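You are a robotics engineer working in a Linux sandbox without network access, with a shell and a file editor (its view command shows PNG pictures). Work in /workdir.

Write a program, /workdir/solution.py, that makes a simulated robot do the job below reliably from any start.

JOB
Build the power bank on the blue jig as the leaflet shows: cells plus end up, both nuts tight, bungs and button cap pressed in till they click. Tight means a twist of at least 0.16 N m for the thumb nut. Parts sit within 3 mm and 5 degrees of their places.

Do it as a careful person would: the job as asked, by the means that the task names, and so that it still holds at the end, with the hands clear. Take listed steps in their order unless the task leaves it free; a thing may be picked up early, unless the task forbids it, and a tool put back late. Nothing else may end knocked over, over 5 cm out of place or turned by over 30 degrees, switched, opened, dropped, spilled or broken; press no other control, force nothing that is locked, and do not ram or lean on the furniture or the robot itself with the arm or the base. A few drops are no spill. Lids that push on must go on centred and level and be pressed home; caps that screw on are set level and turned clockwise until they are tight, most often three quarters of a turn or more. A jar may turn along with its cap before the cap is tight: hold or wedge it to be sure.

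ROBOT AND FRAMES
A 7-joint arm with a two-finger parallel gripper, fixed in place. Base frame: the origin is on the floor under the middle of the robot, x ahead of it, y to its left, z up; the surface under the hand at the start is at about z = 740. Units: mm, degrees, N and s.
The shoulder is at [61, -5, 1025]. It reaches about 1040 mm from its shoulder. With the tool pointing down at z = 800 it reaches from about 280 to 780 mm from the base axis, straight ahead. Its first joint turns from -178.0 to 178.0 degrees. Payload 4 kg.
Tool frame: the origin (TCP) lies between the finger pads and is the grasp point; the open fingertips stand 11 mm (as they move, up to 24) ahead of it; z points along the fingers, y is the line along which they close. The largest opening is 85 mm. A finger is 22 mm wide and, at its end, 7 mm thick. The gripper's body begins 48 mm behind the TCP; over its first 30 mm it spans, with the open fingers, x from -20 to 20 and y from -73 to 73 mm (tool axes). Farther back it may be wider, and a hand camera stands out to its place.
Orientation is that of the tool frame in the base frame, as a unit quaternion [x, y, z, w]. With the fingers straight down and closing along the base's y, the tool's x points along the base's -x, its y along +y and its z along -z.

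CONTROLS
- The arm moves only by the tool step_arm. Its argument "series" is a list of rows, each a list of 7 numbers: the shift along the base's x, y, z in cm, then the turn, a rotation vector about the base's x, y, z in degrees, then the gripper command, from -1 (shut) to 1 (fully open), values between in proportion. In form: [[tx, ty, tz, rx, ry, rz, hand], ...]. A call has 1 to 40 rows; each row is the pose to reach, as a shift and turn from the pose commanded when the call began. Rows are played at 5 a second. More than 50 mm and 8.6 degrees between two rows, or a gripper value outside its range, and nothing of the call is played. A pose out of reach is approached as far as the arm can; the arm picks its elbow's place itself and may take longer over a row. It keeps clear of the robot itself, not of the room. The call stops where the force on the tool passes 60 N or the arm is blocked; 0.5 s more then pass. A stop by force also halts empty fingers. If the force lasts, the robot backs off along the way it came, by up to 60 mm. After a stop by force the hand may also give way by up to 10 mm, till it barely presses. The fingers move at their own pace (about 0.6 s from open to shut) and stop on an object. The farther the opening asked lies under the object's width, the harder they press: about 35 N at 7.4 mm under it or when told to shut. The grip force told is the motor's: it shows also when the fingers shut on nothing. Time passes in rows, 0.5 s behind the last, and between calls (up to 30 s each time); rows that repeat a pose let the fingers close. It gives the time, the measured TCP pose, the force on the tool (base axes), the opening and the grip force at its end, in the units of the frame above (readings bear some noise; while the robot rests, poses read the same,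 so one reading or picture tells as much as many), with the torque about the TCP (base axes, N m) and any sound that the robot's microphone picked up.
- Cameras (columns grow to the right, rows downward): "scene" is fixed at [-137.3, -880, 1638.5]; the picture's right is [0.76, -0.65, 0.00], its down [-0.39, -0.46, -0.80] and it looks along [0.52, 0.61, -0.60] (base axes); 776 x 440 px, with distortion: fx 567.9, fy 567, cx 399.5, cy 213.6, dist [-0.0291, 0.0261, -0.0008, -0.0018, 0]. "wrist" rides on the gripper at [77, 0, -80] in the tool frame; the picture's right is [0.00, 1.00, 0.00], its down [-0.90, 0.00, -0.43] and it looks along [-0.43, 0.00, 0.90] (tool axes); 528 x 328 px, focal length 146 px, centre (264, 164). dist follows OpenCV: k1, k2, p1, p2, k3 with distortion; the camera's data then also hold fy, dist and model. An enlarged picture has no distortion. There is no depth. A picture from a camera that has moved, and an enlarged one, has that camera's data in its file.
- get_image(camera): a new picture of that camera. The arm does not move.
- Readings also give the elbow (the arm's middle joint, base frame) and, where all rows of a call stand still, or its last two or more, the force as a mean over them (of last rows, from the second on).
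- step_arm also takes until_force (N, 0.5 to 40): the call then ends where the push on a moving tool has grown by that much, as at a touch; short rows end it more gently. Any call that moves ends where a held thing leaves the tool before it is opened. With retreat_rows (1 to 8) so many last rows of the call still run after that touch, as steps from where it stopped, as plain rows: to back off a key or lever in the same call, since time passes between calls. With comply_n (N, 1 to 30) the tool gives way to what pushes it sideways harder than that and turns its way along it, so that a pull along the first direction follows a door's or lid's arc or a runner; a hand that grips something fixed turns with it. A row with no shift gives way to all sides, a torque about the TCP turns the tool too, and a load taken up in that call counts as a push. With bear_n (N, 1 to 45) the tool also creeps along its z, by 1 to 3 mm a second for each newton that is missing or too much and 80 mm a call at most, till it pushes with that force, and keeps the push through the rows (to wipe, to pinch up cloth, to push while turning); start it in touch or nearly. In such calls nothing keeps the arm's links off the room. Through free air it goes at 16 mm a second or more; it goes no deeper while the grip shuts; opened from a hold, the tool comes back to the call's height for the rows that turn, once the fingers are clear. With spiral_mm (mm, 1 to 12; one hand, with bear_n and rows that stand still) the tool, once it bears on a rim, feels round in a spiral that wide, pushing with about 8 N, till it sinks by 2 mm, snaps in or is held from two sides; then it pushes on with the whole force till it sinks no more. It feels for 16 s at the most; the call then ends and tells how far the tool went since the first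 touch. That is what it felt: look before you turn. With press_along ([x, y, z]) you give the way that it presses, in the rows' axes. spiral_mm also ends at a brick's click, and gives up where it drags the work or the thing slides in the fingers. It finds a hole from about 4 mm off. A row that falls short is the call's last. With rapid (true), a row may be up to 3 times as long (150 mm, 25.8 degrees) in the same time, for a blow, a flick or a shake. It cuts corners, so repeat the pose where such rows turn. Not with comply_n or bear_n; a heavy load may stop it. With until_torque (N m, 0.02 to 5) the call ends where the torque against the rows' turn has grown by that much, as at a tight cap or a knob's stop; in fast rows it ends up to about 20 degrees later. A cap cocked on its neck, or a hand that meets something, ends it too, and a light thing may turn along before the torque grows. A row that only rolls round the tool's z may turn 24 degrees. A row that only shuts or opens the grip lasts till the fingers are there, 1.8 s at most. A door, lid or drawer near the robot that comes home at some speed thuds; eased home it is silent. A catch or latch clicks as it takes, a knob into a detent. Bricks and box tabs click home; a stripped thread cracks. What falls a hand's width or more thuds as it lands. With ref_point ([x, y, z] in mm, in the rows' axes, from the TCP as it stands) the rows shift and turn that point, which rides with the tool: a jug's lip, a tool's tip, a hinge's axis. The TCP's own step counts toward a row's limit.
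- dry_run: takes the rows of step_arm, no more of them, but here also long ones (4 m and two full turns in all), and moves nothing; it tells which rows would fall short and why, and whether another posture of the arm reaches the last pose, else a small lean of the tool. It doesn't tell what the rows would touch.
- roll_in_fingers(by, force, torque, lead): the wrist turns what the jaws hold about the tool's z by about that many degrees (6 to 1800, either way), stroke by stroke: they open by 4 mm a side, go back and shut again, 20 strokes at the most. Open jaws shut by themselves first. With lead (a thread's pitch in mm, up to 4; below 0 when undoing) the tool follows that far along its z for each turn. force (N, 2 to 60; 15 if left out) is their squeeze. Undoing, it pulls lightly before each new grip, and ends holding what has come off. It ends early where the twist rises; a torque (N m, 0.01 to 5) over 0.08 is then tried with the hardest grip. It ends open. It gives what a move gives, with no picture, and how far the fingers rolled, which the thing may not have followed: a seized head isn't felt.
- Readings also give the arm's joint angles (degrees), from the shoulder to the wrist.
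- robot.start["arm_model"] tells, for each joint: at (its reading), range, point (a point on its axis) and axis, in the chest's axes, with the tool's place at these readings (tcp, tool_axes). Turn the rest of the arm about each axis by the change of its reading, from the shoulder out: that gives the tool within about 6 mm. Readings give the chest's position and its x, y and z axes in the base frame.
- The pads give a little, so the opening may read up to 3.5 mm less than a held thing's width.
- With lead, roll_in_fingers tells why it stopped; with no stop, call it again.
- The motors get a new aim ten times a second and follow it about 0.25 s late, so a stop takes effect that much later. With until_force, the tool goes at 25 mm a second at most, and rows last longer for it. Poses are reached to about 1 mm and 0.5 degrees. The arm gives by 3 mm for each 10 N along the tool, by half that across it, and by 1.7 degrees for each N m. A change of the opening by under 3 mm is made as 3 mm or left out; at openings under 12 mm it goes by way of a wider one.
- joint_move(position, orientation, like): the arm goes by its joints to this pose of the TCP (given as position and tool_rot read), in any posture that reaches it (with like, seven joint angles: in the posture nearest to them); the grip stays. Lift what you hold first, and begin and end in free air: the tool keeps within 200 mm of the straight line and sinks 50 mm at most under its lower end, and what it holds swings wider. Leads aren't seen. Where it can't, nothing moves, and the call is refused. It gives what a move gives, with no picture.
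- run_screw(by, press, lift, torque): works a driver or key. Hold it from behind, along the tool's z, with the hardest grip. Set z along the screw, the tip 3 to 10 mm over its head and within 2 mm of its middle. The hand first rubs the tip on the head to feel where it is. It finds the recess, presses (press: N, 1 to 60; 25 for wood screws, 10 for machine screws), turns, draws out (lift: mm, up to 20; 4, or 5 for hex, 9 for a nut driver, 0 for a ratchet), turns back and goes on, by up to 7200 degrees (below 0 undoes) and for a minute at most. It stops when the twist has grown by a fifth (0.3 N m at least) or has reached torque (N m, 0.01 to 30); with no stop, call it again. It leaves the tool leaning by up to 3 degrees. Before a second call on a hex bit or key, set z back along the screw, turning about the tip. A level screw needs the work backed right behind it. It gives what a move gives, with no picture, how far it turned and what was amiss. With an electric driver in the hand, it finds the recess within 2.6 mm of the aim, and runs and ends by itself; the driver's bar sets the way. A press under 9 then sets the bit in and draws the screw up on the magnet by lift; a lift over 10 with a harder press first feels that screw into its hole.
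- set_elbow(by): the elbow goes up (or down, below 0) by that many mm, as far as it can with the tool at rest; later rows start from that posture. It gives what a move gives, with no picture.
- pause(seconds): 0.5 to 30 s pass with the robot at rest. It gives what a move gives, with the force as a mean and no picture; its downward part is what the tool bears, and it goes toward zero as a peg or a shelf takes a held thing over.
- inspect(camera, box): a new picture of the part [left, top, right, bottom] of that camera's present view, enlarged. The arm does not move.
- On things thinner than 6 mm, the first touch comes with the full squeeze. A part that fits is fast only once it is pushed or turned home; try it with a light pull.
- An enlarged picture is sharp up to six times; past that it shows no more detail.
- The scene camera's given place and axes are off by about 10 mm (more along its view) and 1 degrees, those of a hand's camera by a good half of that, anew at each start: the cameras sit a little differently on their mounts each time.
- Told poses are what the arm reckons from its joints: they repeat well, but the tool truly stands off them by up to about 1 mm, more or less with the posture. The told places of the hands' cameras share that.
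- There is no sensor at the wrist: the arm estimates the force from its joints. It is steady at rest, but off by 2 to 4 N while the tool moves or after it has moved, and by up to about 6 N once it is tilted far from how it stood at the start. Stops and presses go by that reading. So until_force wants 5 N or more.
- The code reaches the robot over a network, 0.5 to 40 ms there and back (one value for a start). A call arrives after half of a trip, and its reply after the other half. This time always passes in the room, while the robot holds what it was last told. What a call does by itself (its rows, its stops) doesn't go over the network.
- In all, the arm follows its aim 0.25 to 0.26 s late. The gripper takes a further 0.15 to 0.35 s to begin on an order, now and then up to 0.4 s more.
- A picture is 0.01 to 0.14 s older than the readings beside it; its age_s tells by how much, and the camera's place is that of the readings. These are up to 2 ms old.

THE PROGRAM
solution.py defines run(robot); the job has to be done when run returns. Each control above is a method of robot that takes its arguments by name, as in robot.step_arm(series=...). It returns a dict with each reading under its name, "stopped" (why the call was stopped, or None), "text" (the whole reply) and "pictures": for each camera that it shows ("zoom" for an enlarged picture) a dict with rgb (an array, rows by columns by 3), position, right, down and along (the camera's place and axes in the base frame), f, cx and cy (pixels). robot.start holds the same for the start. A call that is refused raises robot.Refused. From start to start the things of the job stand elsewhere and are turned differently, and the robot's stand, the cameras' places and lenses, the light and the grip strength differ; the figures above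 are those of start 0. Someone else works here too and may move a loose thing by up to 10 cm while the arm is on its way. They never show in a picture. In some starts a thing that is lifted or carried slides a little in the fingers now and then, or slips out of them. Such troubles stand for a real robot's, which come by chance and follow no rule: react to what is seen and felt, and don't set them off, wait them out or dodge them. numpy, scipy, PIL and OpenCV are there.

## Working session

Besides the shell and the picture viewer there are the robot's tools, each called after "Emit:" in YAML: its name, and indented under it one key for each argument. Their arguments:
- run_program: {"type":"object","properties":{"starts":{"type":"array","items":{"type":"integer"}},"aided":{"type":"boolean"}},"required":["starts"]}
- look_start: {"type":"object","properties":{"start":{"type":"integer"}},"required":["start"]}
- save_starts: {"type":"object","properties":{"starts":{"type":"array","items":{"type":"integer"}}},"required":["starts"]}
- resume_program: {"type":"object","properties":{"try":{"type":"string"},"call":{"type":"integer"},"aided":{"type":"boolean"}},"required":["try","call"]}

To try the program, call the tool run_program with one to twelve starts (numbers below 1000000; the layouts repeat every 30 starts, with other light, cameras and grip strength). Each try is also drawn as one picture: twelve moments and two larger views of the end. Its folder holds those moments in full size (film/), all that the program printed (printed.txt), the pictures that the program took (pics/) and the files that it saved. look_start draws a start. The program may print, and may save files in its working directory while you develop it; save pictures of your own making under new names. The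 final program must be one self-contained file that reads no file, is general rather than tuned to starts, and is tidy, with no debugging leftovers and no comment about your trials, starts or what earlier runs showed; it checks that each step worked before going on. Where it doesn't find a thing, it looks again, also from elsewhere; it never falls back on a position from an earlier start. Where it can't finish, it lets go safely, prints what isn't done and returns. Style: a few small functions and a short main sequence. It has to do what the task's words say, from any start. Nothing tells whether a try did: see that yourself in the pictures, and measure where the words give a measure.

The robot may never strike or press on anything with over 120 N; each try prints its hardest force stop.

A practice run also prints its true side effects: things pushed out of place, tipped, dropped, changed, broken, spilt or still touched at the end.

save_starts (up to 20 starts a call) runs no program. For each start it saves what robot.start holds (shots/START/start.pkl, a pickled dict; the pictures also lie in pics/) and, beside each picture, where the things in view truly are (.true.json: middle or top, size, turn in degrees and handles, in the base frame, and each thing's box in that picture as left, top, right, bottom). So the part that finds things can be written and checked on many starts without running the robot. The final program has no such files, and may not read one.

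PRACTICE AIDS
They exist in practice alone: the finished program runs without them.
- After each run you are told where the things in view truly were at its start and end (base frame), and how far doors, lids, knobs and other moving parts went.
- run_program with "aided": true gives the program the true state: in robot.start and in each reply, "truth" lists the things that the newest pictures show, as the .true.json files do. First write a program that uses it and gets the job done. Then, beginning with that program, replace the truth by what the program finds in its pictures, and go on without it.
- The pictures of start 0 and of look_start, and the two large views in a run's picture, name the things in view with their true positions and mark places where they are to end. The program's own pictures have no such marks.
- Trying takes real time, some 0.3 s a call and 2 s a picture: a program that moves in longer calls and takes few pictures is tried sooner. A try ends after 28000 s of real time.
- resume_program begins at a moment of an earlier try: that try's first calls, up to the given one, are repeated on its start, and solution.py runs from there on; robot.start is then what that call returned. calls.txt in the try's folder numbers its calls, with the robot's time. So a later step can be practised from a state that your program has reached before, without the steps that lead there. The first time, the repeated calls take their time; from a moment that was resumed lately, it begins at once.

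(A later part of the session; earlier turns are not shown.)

```bash
cd /workdir && cat src/40_find.py src/50_bench.py
```

```text
# ---------------------------------------------------------------- finding and measuring things

RESTING = (20, 20, 1.0, 0.5, 0.5, 20)  # how far a pose may be off: shifts, then turns
TIPPED = (20, 20, 5, 20, 20, 20)


def adjust(kind, views, place, slack, reaches):
    """Finds the numbers for which the pose `place(numbers)` best fits the pictures' edges."""
    numbers, firmness = np.zeros(len(slack)), np.diag(1 / np.square(slack))
    for reach in reaches:
        pairs = [(view, *view.edges(kind, place(numbers), reach)) for view in views]

        def misses(values):
            pose = place(values)
            return np.concatenate([((view.project(carry(pose, points)) - pixels) * normals).sum(1)
                                   for view, points, pixels, normals, _ in pairs])

        weight = np.concatenate([pair[-1] for pair in pairs]) ** 2
        miss = misses(numbers)
        slope = np.array([misses(numbers + 0.01 * unit) - miss for unit in np.eye(len(slack))]) * 100
        change = np.zeros(len(slack))
        for _ in range(5):
            trust = weight / (1 + (3 * (miss + change @ slope) / reach) ** 2) / reach
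            change = -np.linalg.solve(slope * trust @ slope.T + firmness,
                                      slope @ (trust * miss) + firmness @ numbers)
        numbers = numbers + change
    return place(numbers)


def rate(kind, pose, views):
    """How well the pictures bear out the model's outline on all of its sides, from 0 to 1.
    Each picture may be a little off, as the arm's poses are."""
    borne, wanted = np.zeros(8), np.zeros(8)
    for view in views:
        reach = max(1.5, 0.6 * view.scale(pose[:3, 3]))
        own = adjust(kind, [view], lambda numbers: nudged(pose, view.eye[:3, :2] @ numbers),
                     (0.2, 0.2), (2 * reach, reach)[:2 * len(views) - 2])
        points, pixels, normals, weight = view.edges(kind, own, reach)
        miss = ((view.project(carry(own, points)) - pixels) * normals).sum(1)
        sides = np.cos(np.radians(heading(normals)[:, None] - np.arange(0, 360, 45))).clip(0) ** 4
        borne += weight * np.exp(-(miss / reach) ** 2) @ sides
        wanted += sides.sum(0)
    return np.exp(np.log((borne + 0.25) / (wanted + 1) + 0.04).mean())


def fit(thing, views, slack=RESTING, off=2.0, axes=np.eye(3)):
    """The thing moved onto its edges from up to `off` mm away; the slack is along `axes`."""
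    kind, pivot = thing.kind, thing.pose @ frame(thing.kind.middle)

    def place(numbers):
        return nudged(pivot, axes @ numbers[:3], axes @ numbers[3:]) @ frame(-kind.middle)

    widest = max(2.5, off * max(view.scale(thing.middle) for view in views))
    pose = adjust(kind, views, place, slack, np.geomspace(widest, max(1.5, widest / 6), 5))
    if len(views) == 1 and slack not in (RESTING, TIPPED): show(views[0], thing, Thing(kind, pose))  # DBG
    return Thing(kind, pose, rate(kind, pose, views))


def scan(kind, views, poses, shifts, step):
    """Scores every pose at every shift, coarsely."""
    middle = carry(poses[0], kind.middle)
    scores = np.zeros((len(poses), len(shifts)))
    for view in views:
        shrink = min(1.0, 1.2 / step / view.scale(middle))
        maps = view.evidence(kind, shrink)
        moves = view.project(middle + shifts) - view.project(middle)
        for score, pose in zip(scores, poses):
            points, normals, sort = view.outline(kind, pose, 48)
            at = np.rint((view.project(carry(pose, points)) + moves[:, None] + 0.5) * shrink + 0.5)
            at = np.clip(at, 0, np.array(maps.shape[:1:-1]) - 1).astype(int)
            way = np.rint(heading(normals) / 22.5).astype(int) % 16
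            share = 1 / np.sqrt(((normals @ normals.T) ** 4).sum(1))
            score += np.sqrt(maps[sort, way, at[..., 1], at[..., 0]]) @ share / share.sum() / len(views)
    return scores ** 2


def search(kind, views, spot, span, floors, tries=3, leaning=False):
    """The likeliest way for a thing of this kind to rest within `span` mm of the spot."""
    step, poses = span / 10, []
    for rest, period in kind.rests(leaning):
        length = np.ptp(carry(rest, kind.corners), axis=0)[:2].max()
        yaws = np.linspace(0, period, int(np.radians(period) * length / step / 3.5) + 1, False)
        poses += [frame((*spot[:2], floors[0]), (0, 0, yaw)) @ rest for yaw in yaws
                  if kind is not LEAFLET or abs(yaw - 90) < 40]
    grid = np.linspace(-span, span, 21)
    shifts = np.array(list(product(np.subtract(floors, floors[0]), grid, grid)))[:, ::-1]
    scores = scan(kind, views, poses, shifts, step).reshape(len(poses), len(floors), -1)
    tops, picks = scores.max(2), []
    for k, level in zip(*np.unravel_index(np.argsort(-tops, axis=None), tops.shape)):
        pose = nudged(poses[k], shifts[level * scores.shape[2] + scores[k, level].argmax()])
        if len(picks) == tries * len(floors) or tops[k, level] < 0.7 * tops.max():
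            break
        if all(level != other or norm(turn_between(pose, near)) > 25 for other, near in picks):
            picks.append((level, pose))
    return best_of(fit(Thing(kind, pose), views, TIPPED if leaning else RESTING, 2 * step + leaning)
                   for _, pose in picks)


def best_of(things):
    return max(things, key=lambda thing: thing.score, default=None)


def upside_down(thing, views):
    """Whether the pictures show the thing's badge on its underside rather than on its top."""
    kind, vote = thing.kind, 0
    for view, (pose, sign) in product(views, ((thing.pose, 1), (thing.pose @ kind.flip, -1))):
        points = carry(pose, kind.badge)
        facing = np.cos(np.radians(angle(pose[:3, 2], view.eye[:3, 3] - points[0])))
        tones = sample(view.tone(kind), view.project(points)[None].astype(np.float32))[0]
        vote += sign * max(facing - 0.1, 0) * (0.5 - tones) @ view.shows(points)
    say("vote", vote / len(kind.badge))  # DBG
    return vote < 0


def measure(guess, views, floors):
    """How a thing near the guess rests, whether flat on a floor or leaning on something.
    The ends of a nut look alike, so it keeps those of the guess."""
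    kind, spot, span = guess.kind, guess.middle, 7 + 0.05 * max(guess.kind.size)
    flat = search(kind, views, spot, span, floors, 4)
    flat = best_of(fit(start, views) for start in (*flat.shifts(), guess.levelled()))
    tipped = [fit(flat, views, TIPPED, 3)]
    if flat.score < 0.65 and kind.size[0] < 30:
        tipped += [search(kind, views, spot, span, floors[:1], 8, leaning=True)]
    elif flat.score < 0.55:
        tipped += [fit(start, views, TIPPED, 6) for start in flat.tilts()]
    tipped = fit(best_of(tipped), views, TIPPED, 2)
    flat = best_of([flat, fit(tipped.levelled(), views)])
    say("measure", desc(flat), desc(tipped))  # DBG
    [show(view, flat, tipped) for view in views]  # DBG
    best = tipped if tipped.score > flat.score + 0.05 else flat
    if (kind.badge is not None and upside_down(best, views)
            or kind is NUT and best.pose[:3, 2] @ guess.pose[:3, 2] < -0.5):
        best.pose = best.pose @ kind.flip
    return best


def hints(kind, view, z, known):
    """How much each pixel suggests a thing of this kind, outside of the known solids."""
    if kind.colour in (None, pale):
        size = int(26 * view.focal / (view.eye[2, 3] - z)) | 1
        light, window = np.log(view.rgb[..., 1] + 20), np.ones((size, size), np.uint8)
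        picture = 3 * (cv2.morphologyEx(light, cv2.MORPH_CLOSE, window)
                       - cv2.morphologyEx(light, cv2.MORPH_OPEN, window))
    else:
        picture = view.tone(kind).copy()
    for solid in known:
        pixels = cv2.convexHull(view.project(solid).clip(-9999, 9999).astype(np.int32))
        cv2.fillConvexPoly(picture, pixels, 0)
        cv2.polylines(picture, [pixels], True, 0, 5)
    return np.minimum(picture, 1)


def spots(kind, views, area, z, known):
    """Places in the area (least and greatest x, y) where such a thing may be, the likeliest first."""
    corner, size = area[0], ((area[1] - area[0]) / 2).astype(int)
    total, cover = np.zeros((2, size[1], size[0]), np.float32)
    for view in views:
        lens = np.array([[view.focal, 0, view.centre[0]], [0, view.focal, view.centre[1]], [0, 0, 1]])
        warp = lens @ inv(view.eye)[:3] @ [[2, 0, corner[0]], [0, 2, corner[1]], [0, 0, z], [0, 0, 1]]
        picture = hints(kind, view, z, known)
        for layer, source in ((total, picture), (cover, np.ones_like(picture))):
            layer += cv2.warpPerspective(source, warp, tuple(map(int, size)),
                                         flags=cv2.INTER_LINEAR | cv2.WARP_INVERSE_MAP)
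    radius = max(kind.size[:2]) / 4
    heat = cv2.GaussianBlur(total / np.maximum(cover, 1), (0, 0), radius * 0.6)
    least = 0.02 * kind.size[1] / kind.size[0]
    while heat.max() > max(least, 0):
        _, top, _, at = cv2.minMaxLoc(heat)
        least = max(least, top * 0.08)
        cv2.circle(heat, at, int(radius * 1.5) + 2, 0, -1)
        yield np.r_[corner + 2 * np.array(at), z]


def calibrate(camera, jig, views, play):
    """Corrects the camera's place on the hand from views of the jig, whose height is known.
    The camera may turn about the TCP, and shift by about `play` mm."""
    def place(numbers):
        camera.mount = frame(numbers[4:7], numbers[7:]) @ mount
        return frame(jig.pose[:3, 3] + numbers[:3], UP * (heading(jig.pose[:3, 0]) + numbers[3]))

    mount, slack = camera.mount, (20, 20, 0.01, 5, play, play, play, 1, 1, 1)
    pose = adjust(JIG, views, place, slack, np.geomspace(4 + 4.5 * play, 1.5, 10))
    return Thing(JIG, pose, rate(JIG, pose, views))


def align(camera, view):
    """Shifts the camera's place on the hand so that it sees the open fingers where they are."""
    fingers, view.screens = Thing(FINGERS, view.tool), []
    for off in (3, 0.5):
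        fingers = fit(fingers, [view], (5, 5, 5, 0.01, 0.01, 0.01), off)
    camera.mount = inv(fingers.pose) @ view.eye
    return fingers


# ---------------------------------------------------------------- the bench

TABLE = np.array([(-345.0, -615.0), (440.0, 615.0)])  # its corners, from the jig that is fixed on it
TALLEST = 135.0


class Relief:
    """The height of the table, the walls and some solids, each grown by a margin."""

    def __init__(self, bench, solids, margin):
        self.corner = bench.area[0] - 200
        self.heights = np.full(np.ptp(TABLE, axis=0).astype(int) + 210, bench.table, np.float32)
        self.heights[-10:] = self.heights[:, -10:] = bench.table + 2000
        for solid in sorted(solids, key=lambda solid: solid[:, 2].max()):
            outline = np.rint(16 * (solid[:, :2] - self.corner)[:, ::-1]).astype(np.int32)
            cv2.fillConvexPoly(self.heights, cv2.convexHull(outline), solid[:, 2].max(), shift=4)
        window = cv2.getStructuringElement(cv2.MORPH_ELLIPSE, (2 * margin + 1,) * 2)
        self.heights = cv2.dilate(self.heights, window)

    def depth(self, points):
        """How far each point lies under the surface."""
        at = (points[..., :2] - self.corner + 0.5).astype(int).clip(0, np.array(self.heights.shape) - 1)
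        return self.heights[at[..., 0], at[..., 1]] - points[..., 2]


class Bench:
    """What is known of the table and the things on it."""

    def __init__(self, arm):
        self.arm, self.camera = arm, Camera(arm)
        self.table, self.things, self.jig, self.area = 740.0, [], None, None
        self.misses = []  # the tool's poses in grips that came to nothing

    def others(self, thing=None):
        return [other for other in self.things if other is not thing]

    def built(self, kind):
        return [thing for thing in self.things if thing.kind is kind and thing.seated]

    def loose(self, near):
        """The parts that aren't built in yet, by their distance from a point."""
        return sorted((thing for thing in self.things if thing.kind.loose and not thing.seated),
                      key=lambda thing: norm((thing.middle - near)[:2]))

    def relief(self, margin, without=None, more=()):
        solids = [solid for thing in self.others(without) for solid in thing.solids()]
        return Relief(self, solids + list(more), margin)

    def travel(self, goal, load=np.zeros((0, 3)), opening=None):
        """Goes to a pose with the hand, and the load's points in it, passing above everything;
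        tells whether it got there."""
        points = np.vstack([hand_points(int(self.arm.asked)), load])
        return self.arm.travel(goal, points, self.table + TALLEST + 15, opening)

    def glance(self, point, distance, width, turned=0, lean=0, aside=0):
        """A picture of a point from as near to that distance as the things around it allow."""
        pose = self.camera.station(point, distance, turned, lean, aside)
        if self.things:
            relief = self.relief(12)
            for farther in range(0, 200, 20):
                pose = self.camera.station(point, distance + farther, turned, lean, aside)
                if relief.depth(carry(pose, hand_points(int(WIDEST)))).max() < -20:
                    break
            else:
                pose = self.camera.station(point, distance + 100, 0, 35)
        self.travel(pose)
        return self.camera.look(point, width)

    def around(self, point, distance, width):
        """Pictures of a point from the left, from the front and from the right."""
        return [self.glance(point, distance + more, width, 0, lean, aside * distance)
                for more, lean, aside in ((0, 10, 0.9), (30, 35, 0), (0, 10, -0.9))]

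    def find_jig(self):
        """Finds the jig, and with it the table and the camera's true place on the hand."""
        for y in (0, 250, -250):
            spot = np.array([550, y, self.table])
            view = self.glance(spot, 380, 800)
            self.camera.white = np.median(view.rgb[:200].reshape(-1, 3), axis=0)
            area = spot[:2] + np.array([(-250, -400), (200, 400)])
            found = [search(JIG, [view], at, 50, [self.table])
                     for at in islice(spots(JIG, [view], area, self.table + 12, []), 4)]
            jig = best_of(found)
            if jig and jig.score > 0.3:
                views = [self.glance(jig.middle, 245, 420, turned, 10) for turned in (100, -100)]
                views += self.around(jig.middle, 270, 340)
                close = self.camera.look(self.arm.pose[:3, 3], 130)
                jig.pose[2, 3] = self.touch(np.r_[jig.middle[:2], self.table + 12]) - 12
                jig = calibrate(self.camera, jig, views + [view], 8)
                fingers = align(self.camera, close)
                self.jig = calibrate(self.camera, jig, views + [view], 0.01)
                say("jig", desc(self.jig), fingers.score, shift_between(close.tool, fingers.pose), (self.camera.mount - MOUNT)[:3, 3], turn_between(MOUNT, self.camera.mount))  # DBG
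                if min(self.jig.score, fingers.score) > 0.4:
                    self.table, self.things, self.jig.seated = self.jig.pose[2, 3], [self.jig], True
                    self.area = self.jig.middle[:2] + TABLE
                    return
        raise Trouble("the jig was not found")

    def touch(self, point):
        """The height of the surface near a point, as the shut fingers feel it."""
        tool = tool_pose(point + UP * fingertips(0), 0)
        self.travel(nudged(tool, 15 * UP), opening=0)
        height = self.arm.lower(tool, 4, 0, -4, -8)
        self.arm.move(nudged(tool, 40 * UP))
        self.arm.move(opening=WIDEST)
        return point[2] + height

    def survey(self, lean=0):
        """Pictures of the whole table."""
        places = [self.jig.pose[:3, 3] + (x, y, 0) for k, y in enumerate(range(-460, 461, 230))
                  for x in (-190, 30, 250)[::(-1) ** k]]
        return [self.glance(place, 370, 545, -bearing(place), lean) for place in places]

    def floors(self, kind, spot):
        """The heights at which a thing near this spot could rest."""
        levels, doubt = {0}, kind.size[1] / 2 + 10
        for thing in self.things if kind.loose else ():
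            if thing.gap(spot) < doubt:
                levels |= set(thing.kind.floors or [round(thing.top - self.table)] * thing.seated)
            if thing.gap(spot) < -2 * doubt and thing.kind.floors:
                levels -= {0}
        return self.table + np.array(sorted(levels))

    def buried(self, thing, guess=None):
        """Whether a find lies within something else, so that it can't be real."""
        return self.relief(0, guess).depth(thing.middle) > -0.1 * min(thing.kind.size)

    def discover(self, kind, views, on_things=False):
        """Things of this kind that the pictures seem to show and that are new, the best first;
        if asked, also those that lie on things among which they are hard to make out."""
        plain, known = kind.colour in (None, pale), []
        for thing in self.things:
            if thing.kind.colour is kind.colour or not (on_things or thing.kind in (JIG, TRAY, RACK)):
                known += thing.solids()
            elif plain and not on_things:
                known += thing.solids()[thing.kind is TRAY:]
        limit, found, distinct = (50 if plain else 2 * kind.count + 2) * (1 + on_things), [], []
        for spot in islice(spots(kind, views, self.area, self.table + kind.middle[2] + 3, known), limit):
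            near = [view for view in views if view.shows(spot[None], -0.2 * kind.size[0])[0]]
            if near:
                found.append(search(kind, near, spot, 8 + 0.18 * max(kind.size), self.floors(kind, spot), 2))
        for thing in sorted(found, key=lambda thing: -thing.score):
            if all(norm((thing.middle - other.middle)[:2]) > 0.9 * kind.size[1] for other in distinct
                   ) and not self.buried(thing):
                distinct.append(thing)
        return distinct

    def take_stock(self, lean=0):
        """Surveys the table anew for everything that isn't built in; returns the doubtful finds."""
        views, doubtful = self.survey(lean), []
        self.camera.white = np.median([view.rgb[::8, ::8] for view in views], axis=(0, 1, 2))
        self.things = [thing for thing in self.things if thing.seated]
        for kind in (LEAFLET, TRAY, RACK, SLEEVE, BAR, BOARD, CRADLE, LID, CELL, PILLAR, BUNG, CAP,
                     NUT, SPACER):
            wanted = kind.count - len(self.built(kind))
            found = self.discover(kind, views) if wanted else []
            likely = [thing for thing in found[:wanted] if thing.score > 0.2]
            self.things += likely
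            doubtful += found[len(likely):wanted + 4]
        say("stock", *[desc(thing) for thing in self.things])  # DBG
        return doubtful

    def near(self, thing):
        """The solids that may hide some of a thing."""
        return [solid for other in self.others(thing) for solid in other.solids()
                if solid[:, 2].max() > thing.bottom + 4 and norm(solid.mean(0) - thing.middle) < 300]

    def watch(self, thing):
        """A picture of a thing from where the hand is."""
        view = self.camera.look(thing.middle, 45 + 1.5 * max(thing.kind.size))
        return view.behind(self.near(thing) + thing.solids()[len(thing.kind.bodies):])

    def examine(self, thing):
        """Looks closely at a thing and measures how it rests; the score tells if it is there."""
        size = max(thing.kind.size)
        views = [view.behind(self.near(thing))
                 for view in self.around(thing.middle, 190 + 0.3 * size, 60 + 1.7 * size)]
        return measure(thing, views, self.floors(thing.kind, thing.middle))

    def leads(self, kind, near):
        """Guesses at a part, each with the score that proves it: where such a part was last
        seen, round about there, and wherever a new survey suggests one."""
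        for thing in self.loose(near):
            if thing.kind is kind:
                yield thing, 0.4
                self.things.remove(thing)
                for other in self.discover(kind, self.around(thing.middle, 330, 520))[:3]:
                    say("around", desc(other))  # DBG
                    yield other, 0.4
        for lean, least in ((15, 0.37), (-15, 0.34), (0, 0.31)):
            doubtful = self.take_stock(lean)
            yield from ((thing, least) for thing in self.loose(near) + doubtful if thing.kind is kind)

    def locate(self, kind, near):
        """A loose part of this kind, freshly measured, or None; those near a point are tried first."""
        for guess, least in self.leads(kind, near):
            seen = self.examine(guess)
            if seen.score > least:
                self.things = self.others(guess) + [seen]
                return seen
        return None

    def free_spots(self, thing):
        """Clear places on the table that the arm reaches well, the best first."""
        relief, half = self.relief(0, thing), thing.kind.size[0] / 2
        room = [cv2.distanceTransform((relief.heights < self.table + over).astype(np.uint8), cv2.DIST_L2, 5)
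                for over in (1, 30)]
        places = np.dstack(np.indices(relief.heights.shape)) + relief.corner
        worth = (3 * np.minimum(room[0], 45 + half) + np.minimum(room[1], 120 + half)
                 - 0.5 * abs(norm(places - SHOULDER[:2], axis=2) - 450))
        worth[((places < self.area[0] + 70 + half) | (places > self.area[1] - 150)).any(2)] = -np.inf
        for _ in range(3):
            spot = places.reshape(-1, 2)[worth.argmax()]
            worth[norm(places - spot, axis=2) < 120] = -np.inf
            yield np.r_[spot, self.table]
```

```bash
cd /workdir && cat src/60_plan.py
```

```text
# ---------------------------------------------------------------- choosing a grip

WALL, ENTRY = 2.0, 20.0  # a lying sleeve is taken by its end wall, with a finger reaching into it
END, SWIVEL = 66, 75     # a flat part is turned over by its end, which swivels in the fingers
PIVOT = frame((END, 0, 0), (0, -SWIVEL, 0)) @ frame((-END, 0, 0))


@dataclass
class Plan:
    cost: float
    width: float
    play: float        # how much wider than the part the fingers open
    grasp: np.ndarray  # the tool as it takes the part
    held: np.ndarray   # the part in the tool frame
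    goal: np.ndarray   # where the part is to go
    drop: float        # how far above that the fingers have to let go


def pinches(kind, moving_only):
    """Ways to pinch a part: a frame at the top of the line of contact with y across the part,
    the width there, the line's length, how far beside the line a pad still holds, and a cost."""
    width, low, high = kind.grip
    if kind is CRADLE and moving_only:
        return [(frame((RODS[0], 0, z), UP * yaw), 5, 30, -1, abs(yaw - 90) / 90) for z in (115, 75)
                for yaw in range(0, 180, 30)] + [(frame((0, -13, 12), ON_SIDE), 24, 26, 1, 0)]
    if kind.size[0] > 100:
        ways = [(frame((x, 0, high)), width, high - low, 1, x / 40) for x in (0, 19, 45, END)[:3 + moving_only]]
        ways += [(frame((SLOTS[0], 0, 12)), PORT, 10, 3, 4)] * (kind is BOARD)
    else:
        ways = [(frame(UP * high), width, high - low, 1.5 if kind.period else -1, 0)]
        ways += [(frame(UP * high, UP * 90), kind.size[0], high - low, 3, 0.5)] * bool(kind.period)
    if moving_only and kind is SLEEVE:
        ways += [(frame((78, 0, high), UP * 90), WALL, 0, 0, 6)]
    elif moving_only:
        flip = frame(UP * (low + high), OVER)
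        ways += [(flip @ pinch, *rest) for pinch, *rest in ways if not kind.flips and rest[0] != PORT]
        ways += [(frame(kind.middle + 9 * UP), width, 18, -1, 0.5)] * (high - low > 30)
        ways += [(frame(kind.middle, ON_SIDE) @ frame(2 * UP), kind.size[2], 4, 1.5, 1.5)]
    return ways


def holds(width, length, beside, slant):
    """Shifts of the slanted tool from a pinch's frame, each with a cost, the cheapest first."""
    if width == WALL:
        return [(0, (slant / 16, 0, -19.4 - ENTRY))] * (abs(slant) == 45)
    line, found = np.linspace(0, length, 40), []
    for aside, back in product((0, 2, -2, 4, -4, 6, -6, 8, -8), (26, 21, 17, 14, 11, 9.5, 8, 7, 6, 5, 4, 3)):
        across = aside - line * np.sin(np.radians(slant))
        behind = back - line * np.cos(np.radians(slant))
        inside = np.minimum(11 - abs(across), np.minimum(behind, 36 - behind)) + beside
        firmness = min(1, np.clip(inside / 4, 0, 1).mean() * max(1, length / 18))
        if firmness > 0.12:
            found.append((4 * (1 - firmness) + abs(aside) / 8 + back / 200,
                          (-aside, 0, back - fingertips(width))))
    return sorted(found)


def awkward(tools):
    """What it costs to point the fingers as these poses do."""
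    lean, roll = np.degrees(np.arccos(np.clip(-tools[:, 2, 2], -1, 1))), abs(tools[:, 2, 1])
    return np.where((lean > 62) | (roll > 0.6), np.inf, (lean / 42) ** 2 + 3 * roll)


def easiest(tools, extra, width, part, reliefs, drop, most):
    """Of these tool poses the one with most room, if it costs under `most`: its cost, its index,
    the fingers' play, and how far it has to stay up. The camera should see the point `part`."""
    load, sight = strain(tools), np.linspace([*MOUNT[:3, 3], 1], [*part, 1], 30)[:-6]
    hidden = reliefs[1].depth(np.einsum("kij,nj->kni", tools, sight)) > 0
    costs = (extra + awkward(tools) + np.where(load < 1, 2 * load, np.inf) + abs(twist(tools)) / 400
             + 3 * hidden.mean(1))
    best = None
    for k, play in product(np.argsort(costs)[:24], (11, 6)):
        cost = costs[k] + (11 - play) / 5
        if cost < most:
            points = hand_points(width, width + play)
            if reliefs[0].depth(carry(tools[k], points[:900:3])).max() > drop:
                continue
            points = carry(tools[k], points)
            depth = reliefs[0].depth(points).max() + 0.7
            rise = max(0, depth)
            cost += rise / 6 + np.mean(reliefs[1].depth(points + rise * UP) > 0) * 12
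            if depth <= drop and cost < most:
                most, best = cost, (cost, k, play, rise)
    return best


def plan_grip(bench, thing, goals, steepest, drop, moving_only=False):
    """The best way to take a thing so that it can be let go at one of the goals, or None."""
    kind, twins = thing.kind, thing.kind.twins()
    slim = np.maximum(1 - 5 / np.array(kind.size), 0.1)
    own = [carry(thing.pose, kind.middle + slim * (body - kind.middle)) for body in kind.bodies]
    own += thing.solids()[len(kind.bodies):] * (not moving_only)
    there = bench.relief(1, thing), bench.relief(6, thing)
    here = bench.relief(1, thing, own), there[1]
    ends = np.array([goal @ twin for goal in goals for twin in twins])
    slants = [slant for slant in (*range(-90, 91, 10), -45, 45) if abs(slant) <= steepest]
    ways, best = [], Plan(30, *[None] * 6)
    for (pinch, width, length, beside, fee), slant in product(pinches(kind, moving_only), slants):
        rolls = (0, 9, -9, 17, -17, 25, -25) if kind is SLEEVE and moving_only and width > WALL else (0,)
        starts = np.array([thing.pose @ twin @ pinch @ frame(-6 * UP, (roll, 0, 0))
                           @ frame(6 * UP) @ inv(pinch) for roll in rolls for twin in twins])
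        tool, fee = pinch @ tool_pose((0, 0, 0), 0, slant), fee + abs(slant) / 25 * (not moving_only)
        least = awkward(starts @ tool).min() + awkward(ends @ tool).min()
        fees = np.repeat(np.abs(rolls) / 5, len(twins))
        ways += [(least + fee + cost, fee + cost, width, starts, fees, tool @ frame(shift))
                 for cost, shift in holds(width, length, beside, slant) * bool(least < 30)]
    for least, cost, width, starts, fees, tool in sorted(ways, key=lambda way: way[0]):
        if least > best.cost - 0.2:
            break
        grasps = starts @ tool
        for miss in bench.misses:
            fees = fees + 2 * (abs(grasps - miss) < (0.3, 0.3, 0.3, 20)).all((1, 2))
        part, most = inv(tool)[:3, 3], best.cost - cost
        take = easiest(grasps, fees, width, part, here, 0, most)
        leave = take and easiest(ends @ tool, 0, width, part, there, drop, most - take[0])
        if leave:
            best = Plan(cost + take[0] + leave[0], width, (take[2], leave[2]),
                        grasps[take[1]], inv(tool), ends[leave[1]], leave[3])
    return best if best.width else None


def plan_move(bench, thing):
    """A plan to move a thing to a clear spot: upright, or else so that it can be set up from there."""
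    def goals(turn, yaws):
        return [frame(spot, UP * (bearing(spot) + yaw)) @ kind.resting(turn) for spot in spots for yaw in yaws]

    def set_up(thing):
        plan = plan_grip(bench, thing, goals((0, 0, 0), range(0, kind.period or 1, 30)), 90, 0.5, True)
        if plan or kind not in FLAT:
            return plan
        if thing.pose[2, 2] > -0.7:
            return plan_grip(bench, thing, goals((55, 0, 0), range(0, 360, 90)), 90, 3, True)
        return plan_grip(bench, thing, [goal @ PIVOT for goal in goals((0, 0, 0), range(0, 360, 20))], 90, 20, True)

    kind, spots = thing.kind, list(bench.free_spots(thing))
    lying = goals(kind.tumbles[0], (0, 180) if kind.size[0] < 100 else (45, 90, 135))
    return set_up(thing) or plan_grip(
        bench, thing, [goal for goal in lying if set_up(Thing(kind, goal))] or lying, 90, 5, True)


def plan_shove(bench, thing):
    """Where to put the shut fingers beside a thing, and how to push so that it gets more room."""
    points, floor, height = carry(thing.pose, thing.kind.corners), thing.bottom, thing.top - thing.bottom
    tight, wide = bench.relief(0, thing), bench.relief(25, thing)
    inward, options = next(bench.free_spots(thing)) - thing.middle, []
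    for yaw, turned, lean in product(range(0, 360, 15), range(0, 360, 90), (0, 25)):
        way, tool = carry(frame(turn=UP * yaw), (1, 0, 0)), tool_pose(thing.middle, yaw + turned, lean)
        tips = carry(tool, list(product((-11, 11), (-7, 7), [fingertips(0)])))
        shift = way * (min(points @ way) - max(tips @ way) - 6) + UP * (floor - min(tips[:, 2]))
        blocked = (max(tight.depth(points + far * way).max() for far in (10, 20, 30, 40)) > 4
                   or tight.depth(tips + shift).max() > height - 3)
        cost = 30 * blocked + 8 * np.mean(wide.depth(points + 40 * way) > 4) + angle(way, inward) / 60
        options.append((nudged(tool, shift), (30 + thing.kind.size[1]) * way, cost))
    tools, ways, costs = map(np.array, zip(*options))
    best = easiest(tools, costs, 0, (0, 0, 20), (bench.relief(1), bench.relief(6, thing)), height - 3, 30)
    if not best:
        raise Trouble(f"there is no way to get at the {thing.kind.name}")
    return nudged(tools[best[1]], UP * (best[3] + 1)), ways[best[1]]
```

```bash
cd /workdir && cat src/70_work.py
```

```text
# ---------------------------------------------------------------- handling parts

@dataclass
class Seat:
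    """Where parts of a kind go; heights are those of their underside above the cradle's."""
    kind: Kind
    places: tuple      # along the cradle
    level: float       # when it is home
    mouth: float       # when it starts to go in
    guide: Kind        # what the camera aims it by
    fasten: object     # how it is put in
    steepest: int = 50  # how far the fingers may slant to it
    drop: float = 0.5  # how far it may slide home by itself; below 0, room to press it farther


def take(bench, thing, plan):
    """Picks a thing up, after a last look from just above it."""
    arm = bench.arm
    say("plan", plan.cost, plan.width, plan.play, "drop", plan.drop, "tool z", plan.grasp[:3, 2], (plan.goal @ inv(plan.held))[:3, 2], "held", plan.held[:3, 3])  # DBG
    if not bench.travel(reachable(nudged(plan.grasp, 30 * UP)), opening=plan.width + plan.play[0]):
        raise Trouble(f"the {thing.kind.name} was out of reach")
    seen = fit(thing, [bench.watch(thing)], (3, 3, 0.2, 0.1, 0.1, 3), 3)
    say("hover", desc(seen), seen.middle - thing.middle)  # DBG
    if seen.score < 0.25 or norm(seen.middle - thing.middle) > 4:
        raise Trouble(f"the {thing.kind.name} has moved")
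    grasp = seen.pose @ inv(thing.pose) @ plan.grasp
    arm.move(nudged(grasp, 22 * UP))
    if arm.lower(grasp, 0, force=8) > 1.5:
        raise Trouble(f"the fingers met something by the {thing.kind.name}")
    if plan.width == WALL and arm.move(grasp @ frame(UP * ENTRY), step=3, until_force=8):
        arm.move(grasp)
        raise Trouble("the finger did not get into the sleeve")
    arm.move(opening=plan.width - 9, rest=3)
    say("grip", arm.opening, arm.reply["grip_force"], arm.reply["wrist_force"])  # DBG
    if not arm.gripping or not -4 < arm.opening - plan.width < 1.5:
        arm.move(opening=plan.width + plan.play[0], rest=3)
        arm.move(grasp)
        raise Trouble(f"the {thing.kind.name} was not gripped")
    thing.held = nudged(plan.held, shift_between(arm.pose, grasp) @ grasp[:3, :3] * (1, 0, 1))
    arm.go(nudged(arm.aim, 22 * UP), step=6, rest=0)


def bring(bench, thing, goal):
    """Carries the held thing to a pose and measures where it sits in the fingers."""
    arm = bench.arm
    if not bench.travel(goal @ inv(thing.held), np.vstack(Thing(thing.kind, thing.held).solids())):
        raise Trouble(f"the place for the {thing.kind.name} was out of reach")
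    thing.pose, axes = arm.pose @ thing.held, arm.pose[:3, :3]
    view = bench.watch(thing)
    seen = fit(thing, [view], (0.7, 0.3, 0.7, 0.1, 0.3, 0.1), 1.5, axes)
    sideways = np.cross(axes[:, 1], UP)
    slid = best_of(fit(Thing(thing.kind, nudged(start.pose, -sunk * UP)), [view], (1, 0.3, 4, 0.1, 8, 0.1),
                       4, np.c_[sideways, axes[:, 1], np.cross(sideways, axes[:, 1])])
                   for start in thing.shifts() for sunk in (0, 5))
    for one in (seen, slid):  # DBG
        say("held", one.score, "shift", (one.middle - thing.middle) @ axes, "turn", turn_between(thing.pose, one.pose) @ axes, arm.opening)  # DBG
    if slid.score > seen.score + 0.12:
        seen = slid
    if not arm.gripping:
        raise Trouble(f"the {thing.kind.name} has left the fingers")
    if seen.score > 0.2:
        thing.pose, thing.held = seen.pose, inv(arm.pose) @ seen.pose
    return view


def let_go(arm, thing, plan):
    thing.pose, thing.held = arm.pose @ thing.held, None
    arm.move(opening=plan.width + plan.play[1], rest=3)
    arm.move(nudged(arm.aim, 30 * UP), step=8)


def set_down(bench, thing, plan):
    """Puts the held thing down on the table. One that is being turned over is stood on its
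    far end and lowered in an arc."""
    arm, flat = bench.arm, plan.goal @ inv(PIVOT)
    swivel = SWIVEL * (thing.kind in FLAT and flat[2, 2] > 0.99)
    arc = [(thing.kind.size[0] / 2 + END) * carry(frame(turn=(0, -turn, 0)), (1, 0, 0))
           for turn in np.linspace(swivel, 0, 16)]
    arc = [flat[:3, :3] @ (point - arc[-1]) for point in arc]
    bring(bench, thing, nudged(plan.goal, arc[0] + 12 * UP))
    tool = plan.goal @ inv(thing.held)
    arm.go(*(nudged(tool, point + 2 * UP) for point in arc if point[2] > plan.drop + 4),
           nudged(tool, UP * (plan.drop + 6)), step=10)
    arm.move(nudged(tool, UP * (arm.lower(tool, plan.drop + 1, -6) + 0.3)))
    let_go(arm, thing, plan)
    thing.pose = flat if swivel else thing.pose


def recover(bench, thing, plan):
    """Frees the hand after a failed step; what it still holds is put down again."""
    arm = bench.arm
    if thing.held is not None and arm.gripping:
        if thing.kind in FLAT:
            plan.goal = plan.grasp @ plan.held
        else:
            spot, was = next(bench.free_spots(thing)), plan.goal[:3, 3]
            plan.goal = nudged(plan.goal, spot - was, UP * (bearing(spot) - bearing(was)))
            plan.goal[2, 3] += bench.table - Thing(thing.kind, plan.goal).bottom
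        with suppress(Trouble):
            return set_down(bench, thing, plan)
    if thing.held is not None and arm.gripping:
        arm.lower(arm.aim, bench.table - Thing(thing.kind, arm.pose @ thing.held).bottom)
        return let_go(arm, thing, plan)
    if thing.held is not None:
        thing.pose, thing.held = frame((*(arm.pose @ thing.held)[:2, 3], bench.table)), None
    arm.move(reachable(nudged(arm.aim, 30 * UP)), step=8)


@contextmanager
def holding(bench, thing, plan):
    """Takes a thing for the steps that follow, and frees the hand if one of them fails."""
    try:
        take(bench, thing, plan)
        yield
    except (Trouble, bench.arm.robot.Refused):
        bench.misses.append(plan.grasp)
        recover(bench, thing, plan)
        raise


def shove(bench, thing):
    """Pushes a thing toward the open with the shut fingers."""
    tool, way = plan_shove(bench, thing)
    if not bench.travel(reachable(nudged(tool, 30 * UP)), opening=0):
        raise Trouble(f"the {thing.kind.name} was out of reach")
    if bench.arm.lower(tool, 0) < 1.5:
        bench.arm.move(nudged(tool, way), step=5, until_force=12)
    bench.arm.move(nudged(bench.arm.aim, 30 * UP - way / 10), step=8)
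    thing.pose = nudged(thing.pose, shift_between(tool, bench.arm.pose) * (0.8, 0.8, 0))


def make_way(bench, thing):
    """Makes a thing easier to grip: moves it, or else a thing in the way, or else shoves it."""
    for other in bench.loose(thing.middle):
        if other.gap(thing.middle) < 35 + other.top - bench.table:
            other = thing if other is thing else bench.locate(other.kind, other.middle)
            plan = other and plan_move(bench, other)
            if plan:
                with holding(bench, other, plan):
                    return set_down(bench, other, plan)
    return shove(bench, thing)


# ---------------------------------------------------------------- building

def aim(bench, thing, plan, seat):
    """Brings the part over its seat; returns the tool's pose with the part home."""
    over, long = UP * (seat.mouth - seat.level + 8), seat.guide is ROD and thing.kind.size[0] > 100
    view = bring(bench, thing, nudged(plan.goal, over + 30 * long * plan.goal[:3, 1]))
    if seat.guide is ROD:
        along = bench.built(CRADLE)[0].pose[:3, 0]
        places = [plan.goal[:3, 3] - UP * seat.level + x * long * along for x in RODS]
        guide = Thing(ROD, frame(min(places, key=lambda place: norm(place - view.eye[:3, 3]))))
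    else:
        guide = next(other for other in bench.things if other.kind is seat.guide)
    hiders = thing.solids() + [solid for other in bench.built(LID) + bench.built(SLEEVE) for solid in other.solids()]
    view = view.behind(hiders if seat.guide is ROD else bench.near(guide))
    seen = fit(guide, [view], (0.7, 0.7, 0.1, 0.01, 0.01, 0.01), 2)
    say("guide", desc(seen), seen.middle - guide.middle)  # DBG
    tool = nudged(plan.goal, (seen.middle - guide.middle) * (seen.score > 0.3)) @ inv(thing.held)
    bench.arm.move(nudged(tool, over - 3 * UP), step=10, rest=2)
    return tool


def feel_in(arm, tool, mouth, end, enough):
    """Lowers a part through the mouth of its seat toward `end`, and tries again round about
    while it is held up higher than `enough`."""
    height = arm.lower(tool, mouth, end)
    for k in range(30):
        if enough <= height < mouth - 4:
            height = arm.lower(nudged(tool, shift_between(tool, arm.aim) * (1, 1, 0)), end, force=14)
        if not arm.gripping:
            break
        if height < enough:
            return
        beside = nudged(tool, carry(frame(turn=UP * 137.5 * k), (0.42 * np.sqrt(k + 1), 0, 0)))
        arm.move(nudged(arm.aim, 2 * UP), nudged(beside, UP * (height + 2)), rest=0)
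        height = arm.lower(beside, height, end)
    raise Trouble("the part did not go in")


def slide_in(arm, tool, depth, drop):
    feel_in(arm, tool, depth, drop if drop > 0.5 else -3, drop + 3)


def screw_on(arm, tool, depth, _):
    """Slips a nut over the rod's tip and turns it until it is down and stays tight."""
    feel_in(arm, tool, depth, 0, depth - 3.5)
    rolled = []
    for _ in range(8):
        reply = arm.note(arm.robot.roll_in_fingers(by=1800, force=15, torque=0.25, lead=0.8))
        say("roll", shift_between(tool, arm.pose), reply["text"].split("1.0]]")[-1].replace("\n", " | "))  # DBG
        arm.asked, rolled = arm.opening, rolled + [reply["fingers rolled"]]
        if "torque asked" in (reply["stopped"] or "") and rolled[-1] < 30 and sum(rolled) > 1000:
            return
    raise Trouble("the nut did not get tight")


def press_in(arm, tool, depth, _):
    """Sets a stem into its hole and presses until it clicks: in the grip, else with the fingertips."""
    arm.sounds.clear()
    for _ in range(3):
        arm.move(nudged(arm.aim, 2 * UP), nudged(tool, UP * (depth + 4)), step=3)
        arm.lower(tool, depth, -1)
        arm.move(rest=10, bear_n=35, spiral_mm=3, press_along=[0, 0, -1])
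        say("press", shift_between(tool, arm.pose), arm.reply["text"].split("first touch")[-1][:20], arm.reply.get("heard"), arm.reply["stopped"])  # DBG
        if "snap" in str(arm.sounds):
            return
        if arm.gripping and shift_between(tool, arm.pose)[2] < depth - 4:
            break
    else:
        raise Trouble("the part did not go in")
    tool = arm.pose
    arm.move(opening=arm.opening + 10, rest=3)
    arm.move(nudged(tool, 20 * UP), step=8)
    arm.move(opening=0, rest=3)
    arm.lower(tool, 7, 3, -2)
    arm.move(rest=15, bear_n=45)
    say("fingertips", shift_between(tool, arm.pose), arm.reply.get("heard"), arm.reply["wrist_force"], arm.reply["stopped"])  # DBG
    arm.move(nudged(tool, 15 * UP), step=8)
    if "snap" not in str(arm.sounds):
        print("No click was heard.")


SEATS = (Seat(CRADLE, (0,), 0, 9, JIG, slide_in),
         Seat(CELL, POCKETS, 5, 24, CRADLE, slide_in, steepest=30, drop=8),
         Seat(PILLAR, RODS, 24, 120, ROD, slide_in, steepest=30, drop=25),
         Seat(BAR, (0,), 70, 120, ROD, slide_in),
         Seat(SPACER, RODS, 79, 120, ROD, slide_in, drop=25),
         Seat(BOARD, (0,), 88, 120, ROD, slide_in),
         Seat(SLEEVE, (0,), 10, 120, ROD, slide_in),
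         Seat(LID, (0,), 101, 120, ROD, slide_in),
         Seat(NUT, RODS, 109, 120, ROD, screw_on, steepest=0),
         Seat(CAP, (0,), 102.5, 109, LID, press_in, steepest=0, drop=-2.3),
         Seat(BUNG, SLOTS, 102, 109, LID, press_in, steepest=0, drop=-2.3))


def confirm(bench, thing):
    """Looks whether a part that was let go sits where it should; if in doubt, from round about."""
    slack = (1, 1, 1, 0.1, 0.1, 1)
    seen = fit(thing, [bench.watch(thing)], slack)
    say("confirm", desc(seen), seen.middle - thing.middle)  # DBG
    if seen.score < 0.35:
        views = bench.around(thing.middle, 230, 60 + 1.5 * max(thing.kind.size))
        if fit(thing, [view.behind(bench.near(thing)) for view in views], slack).score < 0.25:
            raise Trouble(f"the {thing.kind.name} is not in its place")


def put_in(bench, part, seat, goal):
    """Builds a part in at the goal if it can be gripped for that; else makes way for it."""
    plan = plan_grip(bench, part, [goal], seat.steepest, seat.drop)
    if not plan:
        return make_way(bench, part)
    with holding(bench, part, plan):
        seat.fasten(bench.arm, aim(bench, part, plan, seat), seat.mouth - seat.level, plan.drop)
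        let_go(bench.arm, part, plan)
    part.pose = goal
    confirm(bench, part)
    part.seated = True


def install(bench, seat, goal):
    """Fetches parts of a kind until one sits at the goal."""
    part = None
    for _ in range(14):
        try:
            part = bench.locate(seat.kind, part.middle if part else SHOULDER)
            if not part:
                break
            if seat.fasten is slide_in and part.matches(goal):
                part.pose, part.seated = goal, True
            else:
                put_in(bench, part, seat, goal)
            if part.seated:
                return part
        except (Trouble, bench.arm.robot.Refused) as trouble:
            print(f"{seat.kind.name}: {trouble}; trying again")
            say("TROUBLE", trouble)  # DBG
    raise Trouble(f"a {seat.kind.name} could not be built in")


def build(bench):
    for seat in SEATS:
        for x in seat.places[len(bench.built(seat.kind)):]:
            say("=====", seat.kind.name, x)  # DBG
            base = bench.built(CRADLE)[0].pose if bench.built(CRADLE) else bench.jig.pose @ frame((0, 0, 12))
            thing = install(bench, seat, base @ frame((x, 0, seat.level)))
            if seat.kind is CRADLE:
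                thing.pose = fit(thing, bench.around(thing.middle, 230, 260), (2, 2, 0.1, 0.01, 0.01, 1)).pose
                say("cradle", desc(thing), inv(bench.jig.pose) @ thing.pose[:, 3])  # DBG
            checkpoint(bench, seat, x)  # DBG


def run(robot):
    arm = Arm(robot)
    bench = Bench(arm)
    try:
        bench.find_jig()
        bench.take_stock()
        checkpoint(bench, None, 0)  # DBG
        build(bench)
        print("Done.")
    except (Trouble, robot.Refused) as trouble:
        print("Not done:", trouble)
    arm.move(reachable(nudged(arm.aim, 100 * UP)))
```

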